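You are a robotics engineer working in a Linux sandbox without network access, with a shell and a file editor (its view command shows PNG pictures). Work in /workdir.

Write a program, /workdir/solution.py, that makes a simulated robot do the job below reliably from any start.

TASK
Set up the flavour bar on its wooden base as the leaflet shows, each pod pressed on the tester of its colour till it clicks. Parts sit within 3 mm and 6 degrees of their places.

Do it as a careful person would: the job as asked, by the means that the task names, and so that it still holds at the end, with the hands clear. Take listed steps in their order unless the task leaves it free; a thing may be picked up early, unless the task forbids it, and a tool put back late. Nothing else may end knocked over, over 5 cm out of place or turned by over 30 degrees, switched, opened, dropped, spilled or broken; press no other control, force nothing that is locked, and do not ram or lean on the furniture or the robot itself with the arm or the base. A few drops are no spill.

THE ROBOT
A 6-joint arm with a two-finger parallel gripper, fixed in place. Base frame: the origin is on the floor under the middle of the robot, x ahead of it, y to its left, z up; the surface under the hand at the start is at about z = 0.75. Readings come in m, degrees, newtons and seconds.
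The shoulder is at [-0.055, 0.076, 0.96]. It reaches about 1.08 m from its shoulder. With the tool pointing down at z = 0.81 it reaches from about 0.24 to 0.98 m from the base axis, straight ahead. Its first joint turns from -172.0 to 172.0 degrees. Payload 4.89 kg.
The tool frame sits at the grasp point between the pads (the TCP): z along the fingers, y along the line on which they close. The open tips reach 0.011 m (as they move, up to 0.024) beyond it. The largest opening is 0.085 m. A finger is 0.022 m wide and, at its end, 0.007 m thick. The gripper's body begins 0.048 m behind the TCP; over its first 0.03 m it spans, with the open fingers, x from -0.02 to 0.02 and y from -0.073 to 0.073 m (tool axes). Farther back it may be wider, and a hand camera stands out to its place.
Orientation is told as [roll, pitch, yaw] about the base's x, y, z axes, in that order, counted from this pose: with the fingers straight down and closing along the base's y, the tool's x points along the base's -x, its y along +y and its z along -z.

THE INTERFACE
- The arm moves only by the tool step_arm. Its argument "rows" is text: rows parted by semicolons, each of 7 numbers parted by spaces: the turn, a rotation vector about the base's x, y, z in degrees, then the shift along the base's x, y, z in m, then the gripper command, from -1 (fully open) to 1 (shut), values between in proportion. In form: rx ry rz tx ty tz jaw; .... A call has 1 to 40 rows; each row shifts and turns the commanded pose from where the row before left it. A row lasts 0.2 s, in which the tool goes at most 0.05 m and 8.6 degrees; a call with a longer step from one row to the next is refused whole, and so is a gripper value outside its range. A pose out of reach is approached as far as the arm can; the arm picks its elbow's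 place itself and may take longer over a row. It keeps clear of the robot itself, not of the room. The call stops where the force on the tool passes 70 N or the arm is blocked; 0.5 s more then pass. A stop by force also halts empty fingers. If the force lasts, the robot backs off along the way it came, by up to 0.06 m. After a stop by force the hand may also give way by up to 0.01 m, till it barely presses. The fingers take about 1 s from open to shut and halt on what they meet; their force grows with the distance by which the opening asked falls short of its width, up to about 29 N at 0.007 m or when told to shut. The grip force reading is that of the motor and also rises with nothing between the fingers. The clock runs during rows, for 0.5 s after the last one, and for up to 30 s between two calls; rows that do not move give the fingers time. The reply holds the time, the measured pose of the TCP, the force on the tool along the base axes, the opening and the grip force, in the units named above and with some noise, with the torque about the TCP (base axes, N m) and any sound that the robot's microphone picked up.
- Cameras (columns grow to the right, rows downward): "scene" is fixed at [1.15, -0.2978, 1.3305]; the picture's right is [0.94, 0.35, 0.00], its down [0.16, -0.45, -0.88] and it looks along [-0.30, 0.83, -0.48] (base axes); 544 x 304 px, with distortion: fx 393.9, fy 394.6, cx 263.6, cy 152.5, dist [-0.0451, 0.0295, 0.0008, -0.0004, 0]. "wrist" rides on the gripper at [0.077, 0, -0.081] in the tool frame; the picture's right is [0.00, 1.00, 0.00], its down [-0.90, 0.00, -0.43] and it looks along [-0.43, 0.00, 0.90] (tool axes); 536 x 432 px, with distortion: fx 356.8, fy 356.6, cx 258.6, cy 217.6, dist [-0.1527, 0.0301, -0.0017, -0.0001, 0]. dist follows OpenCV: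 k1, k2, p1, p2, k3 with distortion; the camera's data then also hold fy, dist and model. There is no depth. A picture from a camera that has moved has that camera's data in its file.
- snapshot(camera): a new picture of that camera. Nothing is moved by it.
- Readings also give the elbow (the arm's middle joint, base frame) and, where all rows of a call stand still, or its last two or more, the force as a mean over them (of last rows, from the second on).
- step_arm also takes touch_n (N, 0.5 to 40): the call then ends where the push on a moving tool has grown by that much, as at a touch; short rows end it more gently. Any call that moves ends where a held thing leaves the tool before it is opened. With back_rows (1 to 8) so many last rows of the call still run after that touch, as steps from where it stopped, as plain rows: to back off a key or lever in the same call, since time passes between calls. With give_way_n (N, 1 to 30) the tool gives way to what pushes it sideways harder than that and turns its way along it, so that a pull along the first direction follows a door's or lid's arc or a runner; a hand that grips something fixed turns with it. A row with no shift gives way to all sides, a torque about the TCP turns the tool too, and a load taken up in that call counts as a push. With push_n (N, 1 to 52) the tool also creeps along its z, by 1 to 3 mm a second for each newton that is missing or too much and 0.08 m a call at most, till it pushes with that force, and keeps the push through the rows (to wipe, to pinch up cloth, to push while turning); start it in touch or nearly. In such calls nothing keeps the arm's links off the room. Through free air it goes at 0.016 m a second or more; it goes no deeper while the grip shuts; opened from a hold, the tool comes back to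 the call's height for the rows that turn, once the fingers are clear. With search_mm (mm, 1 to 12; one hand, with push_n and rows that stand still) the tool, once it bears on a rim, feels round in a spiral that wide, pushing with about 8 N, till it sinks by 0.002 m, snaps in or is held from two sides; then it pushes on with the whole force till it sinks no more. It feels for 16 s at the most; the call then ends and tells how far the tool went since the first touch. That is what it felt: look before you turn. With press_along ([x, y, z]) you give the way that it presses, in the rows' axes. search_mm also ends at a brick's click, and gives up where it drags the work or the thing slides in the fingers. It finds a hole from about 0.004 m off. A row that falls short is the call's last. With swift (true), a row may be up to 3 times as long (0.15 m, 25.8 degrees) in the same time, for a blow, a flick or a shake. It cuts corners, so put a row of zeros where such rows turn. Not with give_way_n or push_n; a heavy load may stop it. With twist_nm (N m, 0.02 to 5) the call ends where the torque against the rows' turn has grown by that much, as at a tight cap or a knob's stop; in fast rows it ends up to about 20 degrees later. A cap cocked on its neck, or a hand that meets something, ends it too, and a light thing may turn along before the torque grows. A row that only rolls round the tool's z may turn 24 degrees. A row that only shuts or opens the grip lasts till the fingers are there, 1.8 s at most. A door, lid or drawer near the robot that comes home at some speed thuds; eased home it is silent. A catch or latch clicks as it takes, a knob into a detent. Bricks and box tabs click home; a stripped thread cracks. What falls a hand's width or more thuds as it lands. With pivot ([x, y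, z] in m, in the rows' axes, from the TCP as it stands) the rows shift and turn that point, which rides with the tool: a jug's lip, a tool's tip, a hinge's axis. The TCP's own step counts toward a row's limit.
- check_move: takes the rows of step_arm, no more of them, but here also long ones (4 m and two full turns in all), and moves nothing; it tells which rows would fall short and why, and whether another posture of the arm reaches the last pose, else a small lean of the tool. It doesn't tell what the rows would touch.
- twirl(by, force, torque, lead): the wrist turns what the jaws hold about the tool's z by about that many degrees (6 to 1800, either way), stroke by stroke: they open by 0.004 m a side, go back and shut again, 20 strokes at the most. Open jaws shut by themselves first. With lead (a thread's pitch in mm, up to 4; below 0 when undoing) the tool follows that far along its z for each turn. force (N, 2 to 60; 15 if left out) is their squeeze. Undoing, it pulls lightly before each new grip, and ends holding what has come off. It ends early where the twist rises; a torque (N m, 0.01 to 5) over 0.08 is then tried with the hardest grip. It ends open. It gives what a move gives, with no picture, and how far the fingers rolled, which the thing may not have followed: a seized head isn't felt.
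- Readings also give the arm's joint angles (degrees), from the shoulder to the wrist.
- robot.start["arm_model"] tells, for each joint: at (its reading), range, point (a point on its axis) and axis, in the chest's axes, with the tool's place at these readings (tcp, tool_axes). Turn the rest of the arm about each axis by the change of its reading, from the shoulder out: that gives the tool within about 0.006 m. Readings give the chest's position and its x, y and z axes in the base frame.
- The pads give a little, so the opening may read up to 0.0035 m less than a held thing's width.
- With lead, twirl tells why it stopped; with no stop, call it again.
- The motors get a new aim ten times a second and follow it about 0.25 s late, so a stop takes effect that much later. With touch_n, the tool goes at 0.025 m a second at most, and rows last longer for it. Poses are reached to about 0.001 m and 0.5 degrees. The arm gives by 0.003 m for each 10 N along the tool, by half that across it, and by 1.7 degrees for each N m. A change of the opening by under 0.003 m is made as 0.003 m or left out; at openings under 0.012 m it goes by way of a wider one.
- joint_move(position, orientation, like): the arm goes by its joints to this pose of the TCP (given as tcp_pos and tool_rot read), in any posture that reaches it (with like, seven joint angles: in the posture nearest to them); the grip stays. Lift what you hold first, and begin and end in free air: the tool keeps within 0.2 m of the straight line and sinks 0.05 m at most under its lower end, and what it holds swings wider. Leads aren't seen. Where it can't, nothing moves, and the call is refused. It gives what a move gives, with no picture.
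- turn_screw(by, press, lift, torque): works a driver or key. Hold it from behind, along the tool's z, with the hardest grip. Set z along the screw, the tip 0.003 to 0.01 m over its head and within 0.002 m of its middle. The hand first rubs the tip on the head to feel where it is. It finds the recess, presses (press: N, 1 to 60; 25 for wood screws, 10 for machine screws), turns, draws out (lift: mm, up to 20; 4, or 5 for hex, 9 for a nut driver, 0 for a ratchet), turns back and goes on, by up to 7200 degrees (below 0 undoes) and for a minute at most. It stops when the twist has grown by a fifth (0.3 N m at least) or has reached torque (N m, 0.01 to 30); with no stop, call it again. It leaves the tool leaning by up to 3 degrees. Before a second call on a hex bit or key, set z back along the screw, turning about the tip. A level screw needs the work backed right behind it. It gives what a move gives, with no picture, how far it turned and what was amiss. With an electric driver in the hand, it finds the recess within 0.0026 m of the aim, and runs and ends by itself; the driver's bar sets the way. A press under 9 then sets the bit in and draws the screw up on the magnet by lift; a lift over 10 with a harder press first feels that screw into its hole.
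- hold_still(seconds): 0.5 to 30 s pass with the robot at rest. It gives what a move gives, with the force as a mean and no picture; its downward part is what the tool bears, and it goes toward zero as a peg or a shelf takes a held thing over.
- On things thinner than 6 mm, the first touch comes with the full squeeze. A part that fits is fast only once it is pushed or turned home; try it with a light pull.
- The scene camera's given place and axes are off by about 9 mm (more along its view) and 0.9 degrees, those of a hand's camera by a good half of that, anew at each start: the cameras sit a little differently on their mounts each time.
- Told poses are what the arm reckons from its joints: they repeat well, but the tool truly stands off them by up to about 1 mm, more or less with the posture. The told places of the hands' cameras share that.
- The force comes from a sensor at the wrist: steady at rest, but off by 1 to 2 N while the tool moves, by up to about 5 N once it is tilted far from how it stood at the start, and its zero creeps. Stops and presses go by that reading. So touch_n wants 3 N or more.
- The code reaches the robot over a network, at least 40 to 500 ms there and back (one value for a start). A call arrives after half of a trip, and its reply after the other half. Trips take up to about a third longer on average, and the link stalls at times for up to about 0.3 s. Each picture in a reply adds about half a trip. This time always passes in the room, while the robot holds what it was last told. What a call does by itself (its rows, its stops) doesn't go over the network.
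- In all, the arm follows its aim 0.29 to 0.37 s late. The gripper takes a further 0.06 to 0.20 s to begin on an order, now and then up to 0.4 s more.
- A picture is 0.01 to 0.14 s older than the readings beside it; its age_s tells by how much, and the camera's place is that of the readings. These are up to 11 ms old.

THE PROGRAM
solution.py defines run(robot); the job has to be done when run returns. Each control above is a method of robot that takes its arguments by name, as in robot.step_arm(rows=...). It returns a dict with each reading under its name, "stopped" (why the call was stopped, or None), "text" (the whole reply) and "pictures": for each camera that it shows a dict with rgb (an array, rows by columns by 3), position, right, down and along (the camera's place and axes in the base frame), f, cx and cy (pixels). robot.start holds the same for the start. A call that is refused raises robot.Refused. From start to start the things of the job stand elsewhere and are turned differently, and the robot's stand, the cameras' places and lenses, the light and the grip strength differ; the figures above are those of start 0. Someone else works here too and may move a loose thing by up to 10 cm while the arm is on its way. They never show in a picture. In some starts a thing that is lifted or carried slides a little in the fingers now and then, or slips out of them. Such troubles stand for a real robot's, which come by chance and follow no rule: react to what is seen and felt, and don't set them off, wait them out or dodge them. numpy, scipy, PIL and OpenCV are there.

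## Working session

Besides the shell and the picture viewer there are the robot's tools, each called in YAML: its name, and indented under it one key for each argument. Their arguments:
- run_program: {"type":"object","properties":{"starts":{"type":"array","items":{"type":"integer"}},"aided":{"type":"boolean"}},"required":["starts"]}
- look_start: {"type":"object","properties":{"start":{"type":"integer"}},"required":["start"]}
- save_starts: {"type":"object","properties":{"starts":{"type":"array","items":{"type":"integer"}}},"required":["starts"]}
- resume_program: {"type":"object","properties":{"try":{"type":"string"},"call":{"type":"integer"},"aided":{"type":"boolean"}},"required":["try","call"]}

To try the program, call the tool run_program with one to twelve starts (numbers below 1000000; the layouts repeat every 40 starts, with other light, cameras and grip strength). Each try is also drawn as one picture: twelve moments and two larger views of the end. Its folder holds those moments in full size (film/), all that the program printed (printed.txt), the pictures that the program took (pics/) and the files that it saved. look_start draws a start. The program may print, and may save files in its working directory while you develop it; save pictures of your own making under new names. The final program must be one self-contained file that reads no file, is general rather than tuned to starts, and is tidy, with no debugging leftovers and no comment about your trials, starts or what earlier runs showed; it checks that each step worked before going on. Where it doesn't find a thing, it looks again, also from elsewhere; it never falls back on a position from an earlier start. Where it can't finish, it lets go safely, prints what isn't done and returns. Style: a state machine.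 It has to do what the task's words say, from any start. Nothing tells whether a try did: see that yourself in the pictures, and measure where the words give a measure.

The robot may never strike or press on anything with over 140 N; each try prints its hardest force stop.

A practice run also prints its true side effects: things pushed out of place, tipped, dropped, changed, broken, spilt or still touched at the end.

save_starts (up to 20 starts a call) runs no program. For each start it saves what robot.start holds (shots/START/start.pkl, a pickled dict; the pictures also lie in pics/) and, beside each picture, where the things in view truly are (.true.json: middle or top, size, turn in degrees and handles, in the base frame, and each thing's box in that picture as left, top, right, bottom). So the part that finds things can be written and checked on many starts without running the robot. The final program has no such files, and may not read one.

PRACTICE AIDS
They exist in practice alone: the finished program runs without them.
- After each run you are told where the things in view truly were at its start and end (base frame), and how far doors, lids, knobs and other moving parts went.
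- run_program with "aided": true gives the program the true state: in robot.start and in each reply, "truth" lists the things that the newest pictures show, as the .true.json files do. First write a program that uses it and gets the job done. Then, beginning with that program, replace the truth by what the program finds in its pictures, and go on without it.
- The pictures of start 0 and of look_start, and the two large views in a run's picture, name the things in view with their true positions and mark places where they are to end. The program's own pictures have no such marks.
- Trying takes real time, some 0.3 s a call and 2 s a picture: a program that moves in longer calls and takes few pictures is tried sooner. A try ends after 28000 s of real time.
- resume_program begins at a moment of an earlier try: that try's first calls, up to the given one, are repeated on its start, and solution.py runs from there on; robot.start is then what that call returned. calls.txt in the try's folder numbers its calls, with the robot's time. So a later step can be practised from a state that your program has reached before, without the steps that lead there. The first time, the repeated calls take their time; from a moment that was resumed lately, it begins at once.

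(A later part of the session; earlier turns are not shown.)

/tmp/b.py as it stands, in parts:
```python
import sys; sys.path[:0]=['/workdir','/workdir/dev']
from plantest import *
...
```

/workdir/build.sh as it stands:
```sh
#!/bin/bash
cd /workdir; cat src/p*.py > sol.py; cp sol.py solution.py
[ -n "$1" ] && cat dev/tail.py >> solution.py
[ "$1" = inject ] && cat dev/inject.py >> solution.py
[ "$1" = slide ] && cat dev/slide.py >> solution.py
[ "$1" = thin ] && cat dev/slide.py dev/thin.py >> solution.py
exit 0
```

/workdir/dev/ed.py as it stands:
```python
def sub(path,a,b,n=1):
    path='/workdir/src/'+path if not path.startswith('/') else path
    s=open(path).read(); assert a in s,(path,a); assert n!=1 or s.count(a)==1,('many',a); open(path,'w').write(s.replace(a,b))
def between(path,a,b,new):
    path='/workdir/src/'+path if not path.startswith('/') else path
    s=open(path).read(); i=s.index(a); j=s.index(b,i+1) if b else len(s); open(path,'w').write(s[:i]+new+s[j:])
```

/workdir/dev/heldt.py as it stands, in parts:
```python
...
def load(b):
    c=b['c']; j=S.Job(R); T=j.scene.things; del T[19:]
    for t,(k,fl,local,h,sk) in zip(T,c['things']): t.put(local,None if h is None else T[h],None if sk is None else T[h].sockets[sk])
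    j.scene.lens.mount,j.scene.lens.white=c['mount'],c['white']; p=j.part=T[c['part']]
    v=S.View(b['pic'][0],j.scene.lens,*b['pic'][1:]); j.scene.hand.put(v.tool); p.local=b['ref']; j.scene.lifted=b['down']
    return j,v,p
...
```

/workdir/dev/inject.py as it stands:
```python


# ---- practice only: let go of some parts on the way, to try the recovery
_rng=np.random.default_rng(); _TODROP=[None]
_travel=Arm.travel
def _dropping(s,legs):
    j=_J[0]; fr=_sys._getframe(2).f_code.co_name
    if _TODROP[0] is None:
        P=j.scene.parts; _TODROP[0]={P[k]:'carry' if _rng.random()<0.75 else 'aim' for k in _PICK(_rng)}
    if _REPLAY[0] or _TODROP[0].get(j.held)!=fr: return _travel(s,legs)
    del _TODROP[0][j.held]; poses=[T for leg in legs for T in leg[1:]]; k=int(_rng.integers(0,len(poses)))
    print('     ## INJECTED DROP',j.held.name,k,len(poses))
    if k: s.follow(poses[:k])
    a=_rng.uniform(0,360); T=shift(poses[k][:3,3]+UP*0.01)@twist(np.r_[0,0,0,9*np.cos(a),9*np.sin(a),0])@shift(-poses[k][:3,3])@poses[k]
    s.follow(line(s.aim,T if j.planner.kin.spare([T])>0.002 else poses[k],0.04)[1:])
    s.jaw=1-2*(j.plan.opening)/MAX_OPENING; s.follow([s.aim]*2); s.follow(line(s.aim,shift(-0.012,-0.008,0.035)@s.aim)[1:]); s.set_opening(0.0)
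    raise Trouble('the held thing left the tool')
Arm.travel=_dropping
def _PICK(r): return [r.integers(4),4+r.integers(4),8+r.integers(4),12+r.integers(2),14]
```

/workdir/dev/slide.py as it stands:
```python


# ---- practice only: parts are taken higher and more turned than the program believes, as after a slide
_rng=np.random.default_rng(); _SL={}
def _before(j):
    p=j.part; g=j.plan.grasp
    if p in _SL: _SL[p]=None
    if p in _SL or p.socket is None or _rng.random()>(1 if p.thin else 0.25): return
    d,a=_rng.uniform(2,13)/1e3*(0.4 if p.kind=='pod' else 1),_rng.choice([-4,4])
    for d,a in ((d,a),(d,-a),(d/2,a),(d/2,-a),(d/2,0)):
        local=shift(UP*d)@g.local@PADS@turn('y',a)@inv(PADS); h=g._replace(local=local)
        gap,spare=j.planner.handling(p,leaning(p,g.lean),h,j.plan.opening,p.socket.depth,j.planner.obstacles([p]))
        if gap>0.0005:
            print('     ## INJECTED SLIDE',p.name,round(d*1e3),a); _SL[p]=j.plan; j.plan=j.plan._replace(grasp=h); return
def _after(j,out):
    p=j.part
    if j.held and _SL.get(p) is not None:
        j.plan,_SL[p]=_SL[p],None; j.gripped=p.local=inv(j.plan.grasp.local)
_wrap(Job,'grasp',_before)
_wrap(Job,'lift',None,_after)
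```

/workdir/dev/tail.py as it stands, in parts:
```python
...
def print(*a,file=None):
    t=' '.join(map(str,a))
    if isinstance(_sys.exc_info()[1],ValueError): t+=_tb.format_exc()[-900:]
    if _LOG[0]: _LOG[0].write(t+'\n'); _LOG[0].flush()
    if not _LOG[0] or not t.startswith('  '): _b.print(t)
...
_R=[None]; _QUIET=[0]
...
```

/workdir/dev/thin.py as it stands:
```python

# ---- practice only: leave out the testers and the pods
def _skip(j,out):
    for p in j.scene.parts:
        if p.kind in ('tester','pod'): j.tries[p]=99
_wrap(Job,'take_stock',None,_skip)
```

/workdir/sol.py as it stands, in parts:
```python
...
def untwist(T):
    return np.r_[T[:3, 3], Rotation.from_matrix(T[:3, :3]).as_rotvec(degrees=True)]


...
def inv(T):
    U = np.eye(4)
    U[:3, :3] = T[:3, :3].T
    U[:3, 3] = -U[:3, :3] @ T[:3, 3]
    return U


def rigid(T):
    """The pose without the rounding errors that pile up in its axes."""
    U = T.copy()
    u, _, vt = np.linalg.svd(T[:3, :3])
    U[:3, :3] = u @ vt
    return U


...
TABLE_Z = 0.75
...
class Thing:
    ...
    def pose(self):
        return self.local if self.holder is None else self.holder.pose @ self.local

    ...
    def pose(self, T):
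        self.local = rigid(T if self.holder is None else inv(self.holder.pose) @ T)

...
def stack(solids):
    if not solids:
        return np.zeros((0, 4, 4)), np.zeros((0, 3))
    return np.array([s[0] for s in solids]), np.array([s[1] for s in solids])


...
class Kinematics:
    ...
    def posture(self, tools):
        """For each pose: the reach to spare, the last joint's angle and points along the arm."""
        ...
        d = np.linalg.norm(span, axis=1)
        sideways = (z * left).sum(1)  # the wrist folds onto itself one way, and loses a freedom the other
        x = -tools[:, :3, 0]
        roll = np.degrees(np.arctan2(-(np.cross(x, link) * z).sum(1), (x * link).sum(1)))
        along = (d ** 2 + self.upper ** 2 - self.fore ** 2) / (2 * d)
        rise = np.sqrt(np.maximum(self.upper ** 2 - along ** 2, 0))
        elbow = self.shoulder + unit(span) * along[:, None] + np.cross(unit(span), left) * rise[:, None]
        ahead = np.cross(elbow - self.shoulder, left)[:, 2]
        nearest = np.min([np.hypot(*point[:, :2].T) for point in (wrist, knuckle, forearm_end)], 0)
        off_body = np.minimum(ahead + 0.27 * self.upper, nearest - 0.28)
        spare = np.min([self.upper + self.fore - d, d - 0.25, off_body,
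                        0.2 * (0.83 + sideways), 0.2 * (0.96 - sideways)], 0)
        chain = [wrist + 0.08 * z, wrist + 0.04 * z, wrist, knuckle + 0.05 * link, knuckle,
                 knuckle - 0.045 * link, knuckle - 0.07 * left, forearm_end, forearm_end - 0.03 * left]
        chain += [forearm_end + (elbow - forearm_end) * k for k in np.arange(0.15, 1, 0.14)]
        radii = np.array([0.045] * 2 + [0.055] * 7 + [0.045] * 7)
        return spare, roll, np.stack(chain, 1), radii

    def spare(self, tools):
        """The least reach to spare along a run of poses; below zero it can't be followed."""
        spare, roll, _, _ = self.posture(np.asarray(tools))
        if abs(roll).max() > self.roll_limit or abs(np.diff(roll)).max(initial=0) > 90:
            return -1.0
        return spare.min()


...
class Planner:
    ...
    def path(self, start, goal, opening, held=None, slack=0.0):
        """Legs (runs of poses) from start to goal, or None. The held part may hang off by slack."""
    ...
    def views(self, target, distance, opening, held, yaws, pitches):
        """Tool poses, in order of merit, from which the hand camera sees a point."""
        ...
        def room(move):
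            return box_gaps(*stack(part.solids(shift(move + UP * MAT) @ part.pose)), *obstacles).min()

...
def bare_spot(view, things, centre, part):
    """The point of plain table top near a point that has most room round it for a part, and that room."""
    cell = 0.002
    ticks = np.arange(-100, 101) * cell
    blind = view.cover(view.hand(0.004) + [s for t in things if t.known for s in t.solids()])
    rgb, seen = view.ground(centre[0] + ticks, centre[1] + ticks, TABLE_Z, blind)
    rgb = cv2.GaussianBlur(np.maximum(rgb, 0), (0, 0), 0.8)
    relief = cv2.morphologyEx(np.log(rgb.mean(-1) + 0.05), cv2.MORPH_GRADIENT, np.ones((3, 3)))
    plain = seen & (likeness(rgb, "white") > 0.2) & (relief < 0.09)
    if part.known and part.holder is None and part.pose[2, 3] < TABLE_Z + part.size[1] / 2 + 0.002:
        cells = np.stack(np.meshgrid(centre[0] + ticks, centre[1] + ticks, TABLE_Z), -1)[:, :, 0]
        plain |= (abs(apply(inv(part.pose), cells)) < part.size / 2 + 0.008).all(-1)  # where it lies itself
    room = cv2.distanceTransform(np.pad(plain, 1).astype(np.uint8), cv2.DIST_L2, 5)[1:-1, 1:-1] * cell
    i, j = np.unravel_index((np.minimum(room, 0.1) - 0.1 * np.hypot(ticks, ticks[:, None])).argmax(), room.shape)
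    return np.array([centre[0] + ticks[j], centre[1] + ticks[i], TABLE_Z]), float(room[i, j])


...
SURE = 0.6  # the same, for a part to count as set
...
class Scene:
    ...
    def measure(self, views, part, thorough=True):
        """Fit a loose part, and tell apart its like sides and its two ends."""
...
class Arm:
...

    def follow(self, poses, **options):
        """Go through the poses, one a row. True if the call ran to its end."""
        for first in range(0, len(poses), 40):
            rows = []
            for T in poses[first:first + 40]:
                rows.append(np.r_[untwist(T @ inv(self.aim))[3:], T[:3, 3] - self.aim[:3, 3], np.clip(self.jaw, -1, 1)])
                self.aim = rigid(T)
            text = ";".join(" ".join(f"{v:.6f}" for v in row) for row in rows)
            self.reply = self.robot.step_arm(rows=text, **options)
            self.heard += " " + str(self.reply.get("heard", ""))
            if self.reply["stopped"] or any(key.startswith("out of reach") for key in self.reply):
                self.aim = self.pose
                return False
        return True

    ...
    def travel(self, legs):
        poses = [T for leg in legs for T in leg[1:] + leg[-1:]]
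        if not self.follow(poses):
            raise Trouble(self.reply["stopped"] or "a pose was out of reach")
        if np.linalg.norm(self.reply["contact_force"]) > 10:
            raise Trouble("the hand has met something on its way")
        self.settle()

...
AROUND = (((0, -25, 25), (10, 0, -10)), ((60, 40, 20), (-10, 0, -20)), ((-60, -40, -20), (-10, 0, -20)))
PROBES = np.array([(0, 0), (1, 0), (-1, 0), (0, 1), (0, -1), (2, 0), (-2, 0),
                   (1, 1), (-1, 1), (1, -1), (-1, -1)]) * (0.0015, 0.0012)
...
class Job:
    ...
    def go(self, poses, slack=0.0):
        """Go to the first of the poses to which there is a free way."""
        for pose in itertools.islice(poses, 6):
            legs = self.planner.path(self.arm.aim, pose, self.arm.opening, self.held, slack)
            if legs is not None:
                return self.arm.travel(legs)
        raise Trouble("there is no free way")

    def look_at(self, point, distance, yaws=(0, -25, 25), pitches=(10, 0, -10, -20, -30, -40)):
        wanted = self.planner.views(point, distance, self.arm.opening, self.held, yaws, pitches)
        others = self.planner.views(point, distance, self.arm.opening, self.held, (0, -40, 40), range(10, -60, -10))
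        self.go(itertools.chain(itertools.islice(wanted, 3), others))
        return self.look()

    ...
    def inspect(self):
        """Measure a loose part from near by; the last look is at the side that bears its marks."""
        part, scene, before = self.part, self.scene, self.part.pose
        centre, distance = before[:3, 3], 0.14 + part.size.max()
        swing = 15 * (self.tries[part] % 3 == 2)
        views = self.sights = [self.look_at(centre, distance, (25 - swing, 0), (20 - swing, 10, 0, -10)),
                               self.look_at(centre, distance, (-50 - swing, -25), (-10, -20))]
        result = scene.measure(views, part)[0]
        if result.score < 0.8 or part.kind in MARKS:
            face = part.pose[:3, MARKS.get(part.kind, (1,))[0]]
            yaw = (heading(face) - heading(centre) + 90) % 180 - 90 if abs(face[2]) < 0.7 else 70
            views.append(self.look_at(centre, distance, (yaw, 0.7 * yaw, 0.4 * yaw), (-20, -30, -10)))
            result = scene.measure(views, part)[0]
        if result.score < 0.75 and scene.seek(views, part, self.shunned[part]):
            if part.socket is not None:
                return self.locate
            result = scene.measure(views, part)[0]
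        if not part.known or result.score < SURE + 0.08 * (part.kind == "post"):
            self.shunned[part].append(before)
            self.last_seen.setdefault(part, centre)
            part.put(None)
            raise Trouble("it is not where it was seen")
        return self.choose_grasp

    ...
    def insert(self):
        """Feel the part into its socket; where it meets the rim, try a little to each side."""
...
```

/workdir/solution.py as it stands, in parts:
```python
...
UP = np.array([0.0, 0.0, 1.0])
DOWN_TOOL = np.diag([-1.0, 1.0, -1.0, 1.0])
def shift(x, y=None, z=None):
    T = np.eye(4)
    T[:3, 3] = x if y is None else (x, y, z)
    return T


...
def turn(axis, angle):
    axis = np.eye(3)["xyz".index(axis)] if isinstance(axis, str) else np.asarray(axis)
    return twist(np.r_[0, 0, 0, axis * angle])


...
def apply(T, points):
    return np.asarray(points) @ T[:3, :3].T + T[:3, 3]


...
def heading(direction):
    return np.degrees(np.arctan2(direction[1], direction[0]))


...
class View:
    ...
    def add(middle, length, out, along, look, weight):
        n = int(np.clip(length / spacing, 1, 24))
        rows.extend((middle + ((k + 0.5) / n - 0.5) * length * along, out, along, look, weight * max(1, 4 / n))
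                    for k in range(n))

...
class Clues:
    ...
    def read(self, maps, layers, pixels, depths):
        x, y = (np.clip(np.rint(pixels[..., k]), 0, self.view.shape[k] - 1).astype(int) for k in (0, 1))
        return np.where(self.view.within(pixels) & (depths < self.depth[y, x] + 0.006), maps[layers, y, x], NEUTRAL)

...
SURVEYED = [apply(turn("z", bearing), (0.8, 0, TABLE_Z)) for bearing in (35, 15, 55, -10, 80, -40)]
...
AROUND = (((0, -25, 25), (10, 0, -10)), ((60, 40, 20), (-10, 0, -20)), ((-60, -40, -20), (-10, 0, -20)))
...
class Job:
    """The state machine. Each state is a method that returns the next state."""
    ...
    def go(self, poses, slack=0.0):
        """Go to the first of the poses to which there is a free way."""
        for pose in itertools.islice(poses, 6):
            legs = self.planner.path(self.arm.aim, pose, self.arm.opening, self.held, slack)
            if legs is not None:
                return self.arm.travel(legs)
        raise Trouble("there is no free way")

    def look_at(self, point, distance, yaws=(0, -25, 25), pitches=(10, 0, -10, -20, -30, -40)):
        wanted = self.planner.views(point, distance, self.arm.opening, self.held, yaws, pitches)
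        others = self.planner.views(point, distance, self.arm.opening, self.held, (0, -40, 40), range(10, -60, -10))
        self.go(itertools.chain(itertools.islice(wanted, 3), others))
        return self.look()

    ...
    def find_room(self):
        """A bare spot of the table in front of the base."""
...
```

```bash
cd /workdir; python - <<'E'
import pickle,re,collections
c=collections.Counter()
for s in (17,12):
    for o in pickle.load(open(f'runs/032_start{s}/probe.pkl','rb')):
        c[re.sub(r'-?\d+\.?\d*','N',o[4])[:420]]+=1
for k,v in c.most_common(8): print(v,k)
E
ls dev; cat dev/plantest.py | head -50
```

```text
466 every row is in reach
27 would fall short: row N (row N: the arm would meet the robot's body; short by N m and N degrees; another posture of the arm reaches the last pose)
21 would fall short: row N (row N: the arm would meet the robot's body; short by N m and N degrees; no clear posture reaches the last pose from here; it does with the tool turned by [N, N, N] degrees about the base axes)
6 would fall short: row N (row N: joint N at its end (N is at the shoulder); short by N m and N degrees; another posture of the arm reaches the last pose)
ba.py
bench
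bench.py
cal0.py
cal1.py
cam.py
collect.py
common.py
cop.py
dropplan.py
dropposes.pkl
drops.py
droptest.py
ed.py
findtest.py
flathead.py
fz.py
hbench.py
hcases.pkl
hdrop.py
he0.npy
held.py
heldbench.pkl
heldt.py
heldv.py
hv.py
inject.py
inkt.py
insp.py
leantest.py
m1.py
m2.py
mkbench.py
mkheld.py
ov.py
pics.py
planbench.py
plantest.py
pt.py
reach.py
recsum.py
replay.py
roc.py
sbench.py
seektest.py
sheet.py
show.py
slide.py
slides.py
slsum.py
sol_v019.py
sol_v020.py
sol_v025.py
sol_v026.py
sol_v027.py
sol_v029.py
sol_v1.py
sol_v2.py
sq.py
src_before_perch
state.py
stood.py
sumr.py
t.sh
t1.py
t2.py
t3.py
t4.py
t5.py
t6.py
t7.py
t8.py
t9.py
tail.py
thin.py
vt.py
wedge.py
import sys;sys.path.insert(0,'/workdir')
from sol import *
import json,pickle,time
class R:
    def __init__(s,n): s.start=pickle.load(open(f'/workdir/shots/{n}/start.pkl','rb'))
def world(s):
    j=Job(R(s)); sc=j.scene
    t=json.load(open(f'/workdir/shots/{s}/pics/000_scene.true.json'))['things']; T={x['name']:x for x in t}
    P=lambda n,z=None:shift(*T[n]['centre'][:2],T[n]['centre'][2] if z is None else z)@turn('z',T[n]['yaw'])
    A,B=sc.racks; sc.base.put(P('flavour bar base',0.776))
    A.put(P('cherry tester',0.771)@shift(-0.023,-0.03,0)); B.put(P('header board',0.771)@shift(0,-0.058,0))
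    del sc.things[19:]
    def st(p,h,k): sk=[x for x in h.sockets if x.kind==p.kind][k]; p.put(p.seat(sk),h,sk)
    for k,p in enumerate(sc.parts):
        if p.kind=='plate': st(p,B,'mctv'.index(p.name[0]))
        elif p.kind=='tester': st(p,A,'vtcm'.index(p.name[0]))
        elif p.kind=='post': st(p,B,k-12)
        elif p.kind=='header': st(p,B,0)
        elif p.name in T:
            if T[p.name]['tilt']==0: st(p,A,int(round(apply(inv(A.pose),T[p.name]['centre'])[0]/0.046+1.5)))
            else: p.put(P(p.name)@turn('x',T[p.name]['tilt']))
    return j
def carry(j,p,out):
    pl=j.planner; sc=j.scene; j.part=p; c=sc.base.pose[:3,3]*(1,1,0); spot=c-0.24*unit(c)+UP*TABLE_Z; tag=''
    for n in range(4):
        r=pl.plan(p,j.ends(p))
        if p.socket is None and r is None: r=pl.plan(p,j.other_stops(p,spot))
        if r is None:
            if p.socket is None:
                d=pl.drags(p); tag+='DRAG '
                if d: p.pose=shift(d[0])@p.pose; continue
            tag+='FAIL'; break
        T=leaning(p,r.grasp.lean); tool=T@r.grasp.local; d=p.socket.depth if p.socket else 0; G=r.goal.pose
        a=shift(T[:3,2]*(d+HOVER+0.004) if d else UP*0.015)@tool; sc.hand.put(a); p.put(inv(r.grasp.local),sc.hand)
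        path=pl.path(a,shift(way_up(G)*(r.goal.depth+HOVER))@G@r.grasp.local,r.grasp.width,p)
        p.put(*((r.goal.local,r.goal.holder,r.goal.socket) if r.goal.socket else (G,))); home=j.at_home(p)
        if r.cost>2.5 or path is None or not home or tag: tag+='%d/%d%s%s%s(%.0f) '%(tilt_of(-tool[:3,2]),tilt_of(-(G@r.grasp.local)[:3,2]),'' if home else 'R' if r.goal.socket else 'E' if r.goal.depth else 'T','F' if home and r.goal.local[0,0]<0 and p.kind not in('pod','post') else '','NOPATH' if path is None else '',r.cost)
        if home: break
    else: tag+='LOOP'
    h,sk=j.places[p]; p.put(p.seat(sk),h,sk)
    if tag: out.append(p.name[0]+p.kind[:3]+':'+tag)
if __name__=='__main__':
  for s in map(int,sys.argv[1:]):
    j=world(s); out=[]; t0=time.time()
    for p in sorted(j.scene.parts,key=lambda p:(ORDER.index(p.kind),p.socket is None)):
        if p.known: carry(j,p,out)
    print(s,'%.0fs'%(time.time()-t0),'|'.join(out),flush=True)
```

```bash
cd /workdir; cp -r src dev/src_before_guard; cat > /tmp/e.py <<'E'
import sys; sys.path.insert(0,'/workdir/dev')
from ed import *
sub('p1_model.py','''        nearest = np.min([np.hypot(*point[:, :2].T) for point in (wrist, knuckle, forearm_end)], 0)
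''','''        nearest = np.min([np.hypot(*point[:, :2].T) for point in (wrist, knuckle, forearm_end)], 0)
''')
sub('p1_model.py','''    def spare(self, tools):
''','''    def near_body(self, tools):
        """Whether the wrist comes near the robot's body, whose shape is known only roughly."""
        wrist = self.posture(np.asarray(tools))[2][:, :9]
        return np.hypot(wrist[..., 0], wrist[..., 1]).min() < 0.42

    def spare(self, tools):
''')
between('p5_arm.py','    def follow(self, poses, **options):','            self.heard += ','''    def rows(self, poses):
        """The text of the rows that lead from the aim through the poses."""
        steps = [np.r_[untwist(B @ inv(A))[3:], B[:3, 3] - A[:3, 3], np.clip(self.jaw, -1, 1)]
                 for A, B in zip([self.aim] + poses, poses)]
        return ";".join(" ".join(f"{v:.6f}" for v in step) for step in steps)

    def meets_body(self, poses):
        """Ask the robot whether its arm would meet its own body on the way through the poses."""
        fewer = poses[::-1][::1 + len(poses) // 40][::-1]
        return "body" in self.robot.check_move(rows=self.rows(fewer))["text"]

    def follow(self, poses, **options):
        """Go through the poses, one a row. True if the call ran to its end."""
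        for first in range(0, len(poses), 40):
            run = poses[first:first + 40]
            self.reply = self.robot.step_arm(rows=self.rows(run), **options)
            self.aim = rigid(run[-1])
''')
sub('p6_job.py','''            if legs is not None:
                return self.arm.travel(legs)
''','''            way = [T for leg in legs or () for T in leg[1:]]
            if way and not (self.planner.kin.near_body(way) and self.arm.meets_body(way)):
                return self.arm.travel(legs)
''')
sub('p6_job.py','''        others = self.planner.views(point, distance, self.arm.opening, self.held, (0, -40, 40), range(10, -60, -10))
''','''        others = self.planner.views(point, distance, self.arm.opening, self.held, (0, -40, 40), ANY_PITCH)
''')
sub('p6_job.py','''PROBES = ''','''ANY_PITCH = (10, 0, -10, 20, -20, 30, -30, 40, -40, -50)
PROBES = ''')
sub('p3a_vision.py','''    if part.known and part.holder is None and part.pose[2, 3] < TABLE_Z + part.size[1] / 2 + 0.002:
        cells = np.stack(np.meshgrid(centre[0] + ticks, centre[1] + ticks, TABLE_Z), -1)[:, :, 0]
''','''    cells = np.stack(np.meshgrid(centre[0] + ticks, centre[1] + ticks, TABLE_Z), -1)[:, :, 0]
    if part.known and part.holder is None and part.pose[2, 3] < TABLE_Z + part.size[1] / 2 + 0.002:
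''')
sub('p3a_vision.py','''    i, j = np.unravel_index((np.minimum(room, 0.1) - 0.1 * np.hypot(ticks, ticks[:, None])).argmax(), room.shape)
    return np.array([centre[0] + ticks[j], centre[1] + ticks[i], TABLE_Z]), float(room[i, j])
''','''    room[np.hypot(cells[..., 0], cells[..., 1]) < 0.41] = 0.0  # too near the robot's body to work there
    best = np.unravel_index((np.minimum(room, 0.1) - 0.1 * np.hypot(ticks, ticks[:, None])).argmax(), room.shape)
    return cells[best], float(room[best])
''')
sub('p6_job.py','''        result = scene.measure(views, part)[0]
        if result.score < 0.8 or''','''        result, merit = scene.measure(views, part)
        if result.score < 0.8 or''')
sub('p6_job.py','''            result = scene.measure(views, part)[0]
''','''            result, merit = scene.measure(views, part)
''',2)
sub('p6_job.py','''        if not part.known or result.score < SURE + 0.08 * (part.kind == "post"):
''','''        vouched = part.flavour is not None and merit > 1.0  # its colour makes up for faint edges
        if not part.known or result.score < SURE + 0.08 * (part.kind == "post") - 0.1 * vouched:
''')
E
python /tmp/e.py; ./build.sh; grep -n "self.follow(\|arm.follow(\|\.push(" sol.py; cat dev/tail.py | head -70; cat /tmp/b.py
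```

```text
1703:        if not self.follow(poses):
1715:        if self.follow(line(start, goal, step)[1:], touch_n=force):
1724:        self.follow(poses, push_n=force, press_along=[float(v) for v in direction])
1729:        self.follow([self.aim])
1828:                return self.arm.follow(line(self.arm.aim, out)[1:])
2153:            arm.push([arm.aim] * 4 + line(arm.aim, shift(travel) @ arm.aim, 0.003), 5.0, -UP)
2207:            arm.follow([shift(-0.0012 * UP) @ arm.aim])
2437:            arm.push([arm.aim] * 8, force, -axis)


# ---- development wrapper
import pickle as _pickle, traceback as _tb, sys as _sys, time as _time
np.set_printoptions(suppress=True,precision=1,linewidth=200)
_K=np.array([1e3,1e3,1e3,1,1,1])
import builtins as _b
_LOG=[None]; _REPLAY=[False]
def print(*a,file=None):
    t=' '.join(map(str,a))
    if isinstance(_sys.exc_info()[1],ValueError): t+=_tb.format_exc()[-900:]
    if _LOG[0]: _LOG[0].write(t+'\n'); _LOG[0].flush()
    if not _LOG[0] or not t.startswith('  '): _b.print(t)
class _Rec:
    def __init__(s,r): s.r=r; s.start=r.start; s.Refused=r.Refused; s.log=[('start',{},r.start)]
    def __getattr__(s,n):
        def f(**kw):
            try: out=getattr(s.r,n)(**kw)
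            except s.Refused as e: s.log.append((n,kw,{'refused':str(e)})); raise
            s.log.append((n,kw,out))
            if out.get('heard') or (out.get('stopped') and 'as much as' not in out['stopped']): print('     !![%d] heard=%s stopped=%s'%(len(s.log)-1,out.get('heard'),out.get('stopped')))
            for k in out:
                if k.startswith('out of reach'): print('     !![%d] %s %s'%(len(s.log)-1,k,out[k]))
            return out
        return f
_R=[None]; _QUIET=[0]
_fit=fit
def fit(views,thing,things,spread,frame=None):
    r=_fit(views,thing,things,spread,frame); F=thing.pose if frame is None else frame
    if not _QUIET[0]: print('       fit %-14s %.2f n%d'%(thing.name,r.score,r.count),untwist(inv(F)@r.pose@inv(thing.pose)@F)*_K)
    return r
def _wrap(cls,name,before=None,after=None):
    f=getattr(cls,name)
    def g(s,*a,**k):
        if before: before(s,*a)
        out=f(s,*a,**k)
        if after: after(s,out,*a)
        return out
    g.__name__=name; setattr(cls,name,g)
_STATES='survey calibrate take_stock locate search inspect choose_grasp choose_stop nudge make_way approach grasp lift carry aim square_up lay insert release check judge press recover set_down review retire'.split()
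for _n in _STATES:
    if hasattr(Job,_n): _wrap(Job,_n,lambda s,n=_n:print('  [%d] %s %s'%(len(_R[0].log),n.upper(),s.part.name if s.part else '')))
_ST=[]
def _snap(j,name):
    T=j.scene.things
    _ST.append(dict(call=len(_R[0].log),state=name,part=T.index(j.part) if j.part else None,aim=j.arm.aim.copy(),reply={k:v for k,v in j.arm.reply.items() if k not in('truth','pictures')},mount=j.scene.lens.mount.copy(),white=j.scene.lens.white,
        things=[(t.kind,t.flavour,t.local,None if t.holder is None else T.index(t.holder),None if t.socket is None else t.holder.sockets.index(t.socket)) for t in T]))
for _n in _STATES: _wrap(Job,_n,lambda s,n=_n:_snap(s,n))
def _ms(s,o,v,p,*a):
    _q(-1)
    if not _QUIET[0]: print('       measure %s %d views %.2f/%.2f'%(p.name,len(v),o[0].score,o[1]),p.pose[:3,3]*1e3,'up',p.pose[2,:3]*10)
_wrap(Scene,'measure',lambda s,*a:_q(1),_ms)
def _q(d): _QUIET[0]+=d
_wrap(Scene,'discover',lambda s,*a:_q(1),lambda s,o,v,t,*a:(_q(-1),print('       discover',t.name,o,t.pose[:3,3]*1e3 if o else '')))
_wrap(Scene,'seek',lambda s,*a:_q(1),lambda s,o,v,t,*a:(_q(-1),print('       seek',t.name,o,*((t.pose[:3,3]*1e3,'up',t.pose[2,:3]*10,t.holder and t.holder.name) if o else ()))))
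_wrap(Scene,'take_stock',None,lambda s,o,v,r:print('       stock',[(t.name,round(t.socket.x*1e3)) for t in s.riders(r)]))
_wrap(Job,'calibrate',None,lambda s,o:print('       mount',s.scene.lens.mount*_K,'base',s.scene.base.pose[:3,3]*1e3))
def _plan(s,o):
    p=s.plan
    if p: print('       plan cost %.1f w%.0f open%.0f tilt %.0f/%.0f lean %s at'%(p.cost,p.grasp.width*1e3,p.opening*1e3,tilt_of(-(s.part.pose@p.grasp.local)[:3,2]),tilt_of(-(p.goal.pose@p.grasp.local)[:3,2]),max(p.grasp.lean,key=abs)),p.grasp.local[:3,3]*1e3,'goal',p.goal.holder and p.goal.holder.name,'flip' if p.goal.socket and p.goal.local[0,0]<0 else '')
_wrap(Job,'approach',lambda s:_plan(s,0))
_J=[None]
def _feel(s,o,goal,force,*a):
    j=_J[0]; x=''
    if j.held and j.goal is not None:
        home,axis=j.way_in(); x='short %.1f of %.1f'%(1e3*axis@(s.pose[:3,3]-home[:3,3]),j.goal.depth*1e3)
    print('       feel',force,o,'left %.1f'%(1e3*apart(s.pose,goal)[0]),x,'F',s.reply['contact_force'])
_wrap(Arm,'feel',None,_feel)
_wrap(Arm,'push',None,lambda s,o,p,f,d:print('       push',f,'moved',(s.pose[:3,3]-p[0][:3,3])*1e3,'F',s.reply['contact_force']))
_wrap(Arm,'set_opening',None,lambda s,o,w:print('       grip %.1f'%(s.opening*1e3)) if w==0 else None)
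import sys; sys.path[:0]=['/workdir','/workdir/dev']
from plantest import *
for s in map(int,sys.argv[1:]):
    j=world(s); sc=j.scene; t0=time.time()
    for p in sc.parts[:-1]: h,sk=j.places[p]; p.put(p.seat(sk),h,sk)
    p=j.part=sc.parts[-1]; c=sc.base.pose[:3,3]*(1,1,0); spot=c-0.24*unit(c)+UP*TABLE_Z
    p.put(shift(spot+UP*0.0019)@turn('z',20)@turn('x',90)); out=[]
    for n in range(6):
        r=j.planner.plan(p,j.ends(p)) or (p.socket is None and j.planner.plan(p,j.other_stops(p,spot)))
        if not r: out.append('FAIL'); break
        g=r.goal; T=leaning(p,r.grasp.lean); tool=T@r.grasp.local; d=p.socket.depth if p.socket else 0; G=g.pose
        a=shift(UP*(d+0.03))@tool; sc.hand.put(a); p.put(inv(r.grasp.local),sc.hand)
        path=j.planner.path(a,shift(way_up(G)*(g.depth+HOVER))@G@r.grasp.local,r.grasp.width,p)
        p.put(*((g.local,g.holder,g.socket) if g.socket else (G,)))
        if not g.depth: j.laid.add(p)
        out.append('%s%d/%d(%.0f)%s'%('H' if j.at_home(p) else 'R' if g.socket else 'P' if g.holder else 'T',tilt_of(-tool[:3,2]),tilt_of(-(G@r.grasp.local)[:3,2]),r.cost,'NOPATH' if path is None else ''))
        if j.at_home(p): break
    print(s,'%.0fs'%(time.time()-t0),*out,flush=True)
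```

```bash
cd /workdir; export OMP_NUM_THREADS=1; (timeout 550 python dev/plantest.py $(seq 0 19) > /tmp/pt0.txt 2>&1 &) ; timeout 550 python dev/plantest.py $(seq 20 39) > /tmp/pt1.txt 2>&1; sleep 15; cat /tmp/pt0.txt /tmp/pt1.txt | grep -c .; grep -h "FAIL\|NOPATH\|LOOP\|Error" /tmp/pt0.txt /tmp/pt1.txt | cut -c1-250; sed -n 70,100p dev/tail.py
```

```text
40
_wrap(Arm,'set_opening',None,lambda s,o,w:print('       grip %.1f'%(s.opening*1e3)) if w==0 else None)
def run(robot):
    if not _REPLAY[0]: _LOG[0]=open('trace.txt','w')
    r=_R[0]=_Rec(robot); t0=_time.process_time()
    try: _J[0]=Job(r); _J[0].run()
    except Exception: print(_tb.format_exc()); print('CRASH')
    finally:
        print('calls',len(r.log),'pics',sum(n=='snapshot' for n,_,_ in r.log),'cpu %.0f'%(_time.process_time()-t0),'clock',_J[0].arm.reply['clock'])
        if not _REPLAY[0]: _pickle.dump(r.log,open('rec.pkl','wb')); _pickle.dump(_ST,open('states.pkl','wb'))
```

```bash
cd /workdir; export OMP_NUM_THREADS=1; cat > dev/room.py <<'E'

def _drill(s):
    if getattr(s,'_drilled',0): return None
    s._drilled=1
    for part in (s.scene.parts[-1],s.scene.parts[0]):
        s.part=part
        try:
            spot=s.find_room(); print('ROOM',part.name,spot*1e3,np.hypot(*spot[:2]),'base r',np.hypot(*s.scene.base.pose[:2,3]))
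            s.go(shift(spot+UP*r)@turn('z',heading(spot))@DOWN_TOOL for r in (0.2,0.26))
        except Trouble as t: print('TROUBLE',t)
    c=s.scene.base.pose[:3,3]
    pts=[apply(shift(c)@turn('z',heading(c)+a),(-0.27,0,0)) for a in (0,60,-60)]+SURVEYED[3:]
    for p in pts:
        for side in AROUND:
            try: s.look_at(np.r_[p[:2],TABLE_Z+0.02],0.33,*side)
            except Trouble as t: print('TROUBLE',p*1e3,t)
    print('CHECKS',sum(n=='check_move' for n,_,_ in _R[0].log),'body',sum(n=='check_move' and 'body' in o.get('text','') for n,_,o in _R[0].log))
    return None
Job.next_part=_drill
E
./build.sh debug; cat dev/room.py >> solution.py; (timeout 300 python /tmp/b.py 17 12 38 5 > /tmp/b.txt 2>&1 &)
```

```text
(no output)
```

run_program:
  starts: [17,12]
  aided: true

```text
start 17: the program ran to its end; ended at 117 s after 76 calls; force stops 0; side effects: none; picture: runs/033_start17/film.png
truly, at the start (base frame, m): flavour bar base middle [0.488, 0.423, 0.764], turned 58.0 degrees; tobacco plate middle [0.721, 0.234, 0.78], turned -45.0 degrees; tobacco tester middle [0.399, 0.672, 0.796], turned -47.0 degrees; menthol plate middle [0.656, 0.299, 0.78], turned -45.0 degrees; menthol tester middle [0.461, 0.604, 0.796], turned -47.0 degrees; vanilla plate middle [0.754, 0.202, 0.78], turned -45.0 degrees; vanilla tester middle [0.368, 0.705, 0.796], turned -47.0 degrees; cherry plate middle [0.688, 0.266, 0.78], turned -45.0 degrees; cherry tester middle [0.43, 0.638, 0.796], turned -47.0 degrees; grooved post middle [0.709, 0.318, 0.834], turned -45.0 degrees; grooved post middle [0.773, 0.255, 0.834], turned -45.0 degrees; header board middle [0.782, 0.328, 0.788], turned -45.0 degrees; tobacco pod middle [0.412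, 0.559, 0.781], turned -47.0 degrees; menthol pod middle [0.38, 0.525, 0.756], turned -142.0 degrees; vanilla pod middle [0.35, 0.626, 0.781], turned -47.0 degrees; cherry pod middle [0.307, 0.718, 0.758], turned 167.0 degrees
truly, at the end (base frame, m): flavour bar base middle [0.488, 0.423, 0.764], turned 58.0 degrees; tobacco plate middle [0.721, 0.234, 0.78], turned -45.0 degrees; tobacco tester middle [0.399, 0.672, 0.796], turned -47.0 degrees; menthol plate middle [0.656, 0.299, 0.78], turned -45.0 degrees; menthol tester middle [0.461, 0.604, 0.796], turned -47.0 degrees; vanilla plate middle [0.754, 0.202, 0.78], turned -45.0 degrees; vanilla tester middle [0.368, 0.705, 0.796], turned -47.0 degrees; cherry plate middle [0.688, 0.266, 0.78], turned -45.0 degrees; cherry tester middle [0.43, 0.638, 0.796], turned -47.0 degrees; grooved post middle [0.709, 0.318, 0.834], turned -45.0 degrees; grooved post middle [0.773, 0.255, 0.834], turned -45.0 degrees; header board middle [0.782, 0.328, 0.788], turned -45.0 degrees; tobacco pod middle [0.412, 0.559, 0.781], turned -47.0 degrees; menthol pod middle [0.38, 0.525, 0.756], turned -142.0 degrees; vanilla pod middle [0.35, 0.626, 0.781], turned -47.0 degrees; cherry pod middle [0.307, 0.718, 0.758], turned 167.0 degrees
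ROOM header [291.5 374.8 750. ] 0.4748815791359731 base r 0.6443574265547567
ROOM tobacco plate [293.5 376.8 750. ] 0.4776882926036583 base r 0.6443574265547567
CHECKS 18 body 0
Not done: tobacco plate, menthol plate, vanilla plate, cherry plate, tobacco tester, menthol tester, vanilla tester, cherry tester, tobacco pod, menthol pod, vanilla pod, cherry pod, post, post, header
calls 77 pics 28 cpu 7 clock 117.0

start 12: the program ran to its end; ended at 119 s after 68 calls; force stops 0; side effects: none; picture: runs/033_start12/film.png
truly, at the start (base frame, m): flavour bar base middle [0.598, 0.423, 0.764], turned -153.0 degrees; tobacco plate middle [0.751, 0.199, 0.78], turned -45.0 degrees; tobacco tester middle [0.429, 0.635, 0.796], turned -45.0 degrees; menthol plate middle [0.686, 0.264, 0.78], turned -45.0 degrees; menthol tester middle [0.494, 0.57, 0.796], turned -45.0 degrees; vanilla plate middle [0.783, 0.167, 0.78], turned -45.0 degrees; vanilla tester middle [0.396, 0.668, 0.796], turned -45.0 degrees; cherry plate middle [0.718, 0.232, 0.78], turned -45.0 degrees; cherry tester middle [0.461, 0.602, 0.796], turned -45.0 degrees; grooved post middle [0.739, 0.284, 0.834], turned -45.0 degrees; grooved post middle [0.803, 0.22, 0.834], turned -45.0 degrees; header board middle [0.812, 0.293, 0.788], turned -45.0 degrees; tobacco pod middle [0.455, 0.466, 0.759], turned -153.0 degrees; menthol pod middle [0.5, 0.508, 0.759], turned -165.0 degrees; vanilla pod middle [0.381, 0.588, 0.781], turned -45.0 degrees; cherry pod middle [0.33, 0.672, 0.758], turned -164.0 degrees
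truly, at the end (base frame, m): flavour bar base middle [0.598, 0.423, 0.764], turned -153.0 degrees; tobacco plate middle [0.751, 0.199, 0.78], turned -45.0 degrees; tobacco tester middle [0.429, 0.635, 0.796], turned -45.0 degrees; menthol plate middle [0.686, 0.264, 0.78], turned -45.0 degrees; menthol tester middle [0.494, 0.57, 0.796], turned -45.0 degrees; vanilla plate middle [0.783, 0.167, 0.78], turned -45.0 degrees; vanilla tester middle [0.396, 0.668, 0.796], turned -45.0 degrees; cherry plate middle [0.718, 0.232, 0.78], turned -45.0 degrees; cherry tester middle [0.461, 0.602, 0.796], turned -45.0 degrees; grooved post middle [0.739, 0.284, 0.834], turned -45.0 degrees; grooved post middle [0.803, 0.22, 0.834], turned -45.0 degrees; header board middle [0.812, 0.293, 0.788], turned -45.0 degrees; tobacco pod middle [0.455, 0.466, 0.759], turned -153.0 degrees; menthol pod middle [0.5, 0.508, 0.759], turned -165.0 degrees; vanilla pod middle [0.381, 0.588, 0.781], turned -45.0 degrees; cherry pod middle [0.33, 0.672, 0.758], turned -164.0 degrees
ROOM header [403.7 284.8 750. ] 0.49405092979599674 base r 0.7324181360497244
ROOM tobacco plate [401.7 284.8 750. ] 0.4924181360497244 base r 0.7324181360497244
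CHECKS 10 body 0
Not done: tobacco plate, menthol plate, vanilla plate, cherry plate, tobacco tester, menthol tester, vanilla tester, cherry tester, tobacco pod, menthol pod, vanilla pod, cherry pod, post, post, header
calls 69 pics 28 cpu 6 clock 119.1
```

```bash
cd /workdir; ./build.sh; cat /tmp/b.txt; awk 'length>120{print FILENAME": "FNR": "$0}' src/p*.py; python -m pyflakes solution.py 2>&1 | head; python - <<'E'
import ast,re,collections
s=open('/workdir/solution.py').read(); t=ast.parse(s)
names=collections.Counter(re.findall(r'[A-Za-z_][A-Za-z_0-9]*',s))
defs=set()
for n in ast.walk(t):
    if isinstance(n,(ast.FunctionDef,ast.ClassDef)): defs.add(n.name)
    if isinstance(n,ast.Name) and isinstance(n.ctx,ast.Store): defs.add(n.id)
    if isinstance(n,ast.Attribute) and isinstance(n.ctx,ast.Store): defs.add(n.attr)
    if isinstance(n,ast.arg): defs.add(n.arg)
print([d for d in defs if names[d]<2])
for f in ast.walk(t):
    if isinstance(f,ast.FunctionDef):
        st={n.id for n in ast.walk(f) if isinstance(n,ast.Name) and isinstance(n.ctx,ast.Store)}|{a.arg for a in f.args.args}
        ld={n.id for n in ast.walk(f) if isinstance(n,ast.Name) and isinstance(n.ctx,ast.Load)}
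        u=st-ld-{'_','self'}
        if u: print(f.name,u)
E
grep -n "print(\|open(" solution.py
```

```text
17 4s T4/4(15) P4/4(9) H65/0(3)
12 3s T0/0(15) P0/0(9) H65/0(3)
38 3s T0/0(15) P0/0(9) H65/0(3)
5 3s T0/0(15) P0/0(9) H65/0(3)
src/p2_plan.py: 151:                 cost = (12 * abs(offset) + 1.5 * max(0, 1 - area / most) + 0.1 * lean ** 2 * bool(part.socket) + 4 * (1 - depth / depths[0])
src/p2_plan.py: 164:         aim = aim * np.r_[1, 1, 1, [random.random()] * 2, 1] + random.normal((0, 0, 0.08, 0, 0, 0), (0.1, 0.1, 0.1, 15, 15, 35))
src/p2_plan.py: 175:                     route.append(next(j for j in range(len(whole) - 1, i, -1) if j == i + 1 or free(whole[i], whole[j])))
src/p2_plan.py: 349:         yaws = sorted(own_yaw + np.arange(0, 360, 45), key=lambda a: (a - own_yaw) % 90 * 9 + abs((a - ahead + 180) % 360 - 180))
src/p3a_vision.py: 245:         self.slope = np.linalg.norm((linear[:, 6:-4] - linear[:, 4:-6]) / (linear.mean(1, keepdims=True) + 0.02), axis=-1)
src/p3x_finder.py: 123:         spots = np.concatenate([CORNERS * half * 0.3] + [c + CORNERS * h * 0.7 for c, h in zip(self.centres, self.halves)])
src/p3x_finder.py: 220:         steps = random.normal(size=(60, 6)) * size * (random.random((60, 6)) < 0.5) * np.r_[1, 1, 1, np.degrees(1 / arms)]
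src/p4_scene.py: 85:                     options.append((self.evidence(views, part, result) + 0.8 * result.score, part.local, holder, socket))
src/p4_scene.py: 103:         return result.score + colours + np.clip(marks, -0.2, 0.2) - 0.3 * ramp(-gap, 0.002, 0.008) * (part.socket is None)
src/p4_scene.py: 204:         alike = [turn(quarter or "z", side) @ turn("y", end) for side in (0, 90)[:1 + bool(quarter)] for end in (0, 180)]
python3.13: No module named pyflakes
[]
1781:                print(f"{self.part.name if self.part else 'looking round'}: {trouble}")
1784:        print("Not done: " + ", ".join(missing) if missing else "The flavour bar is set up.")
```

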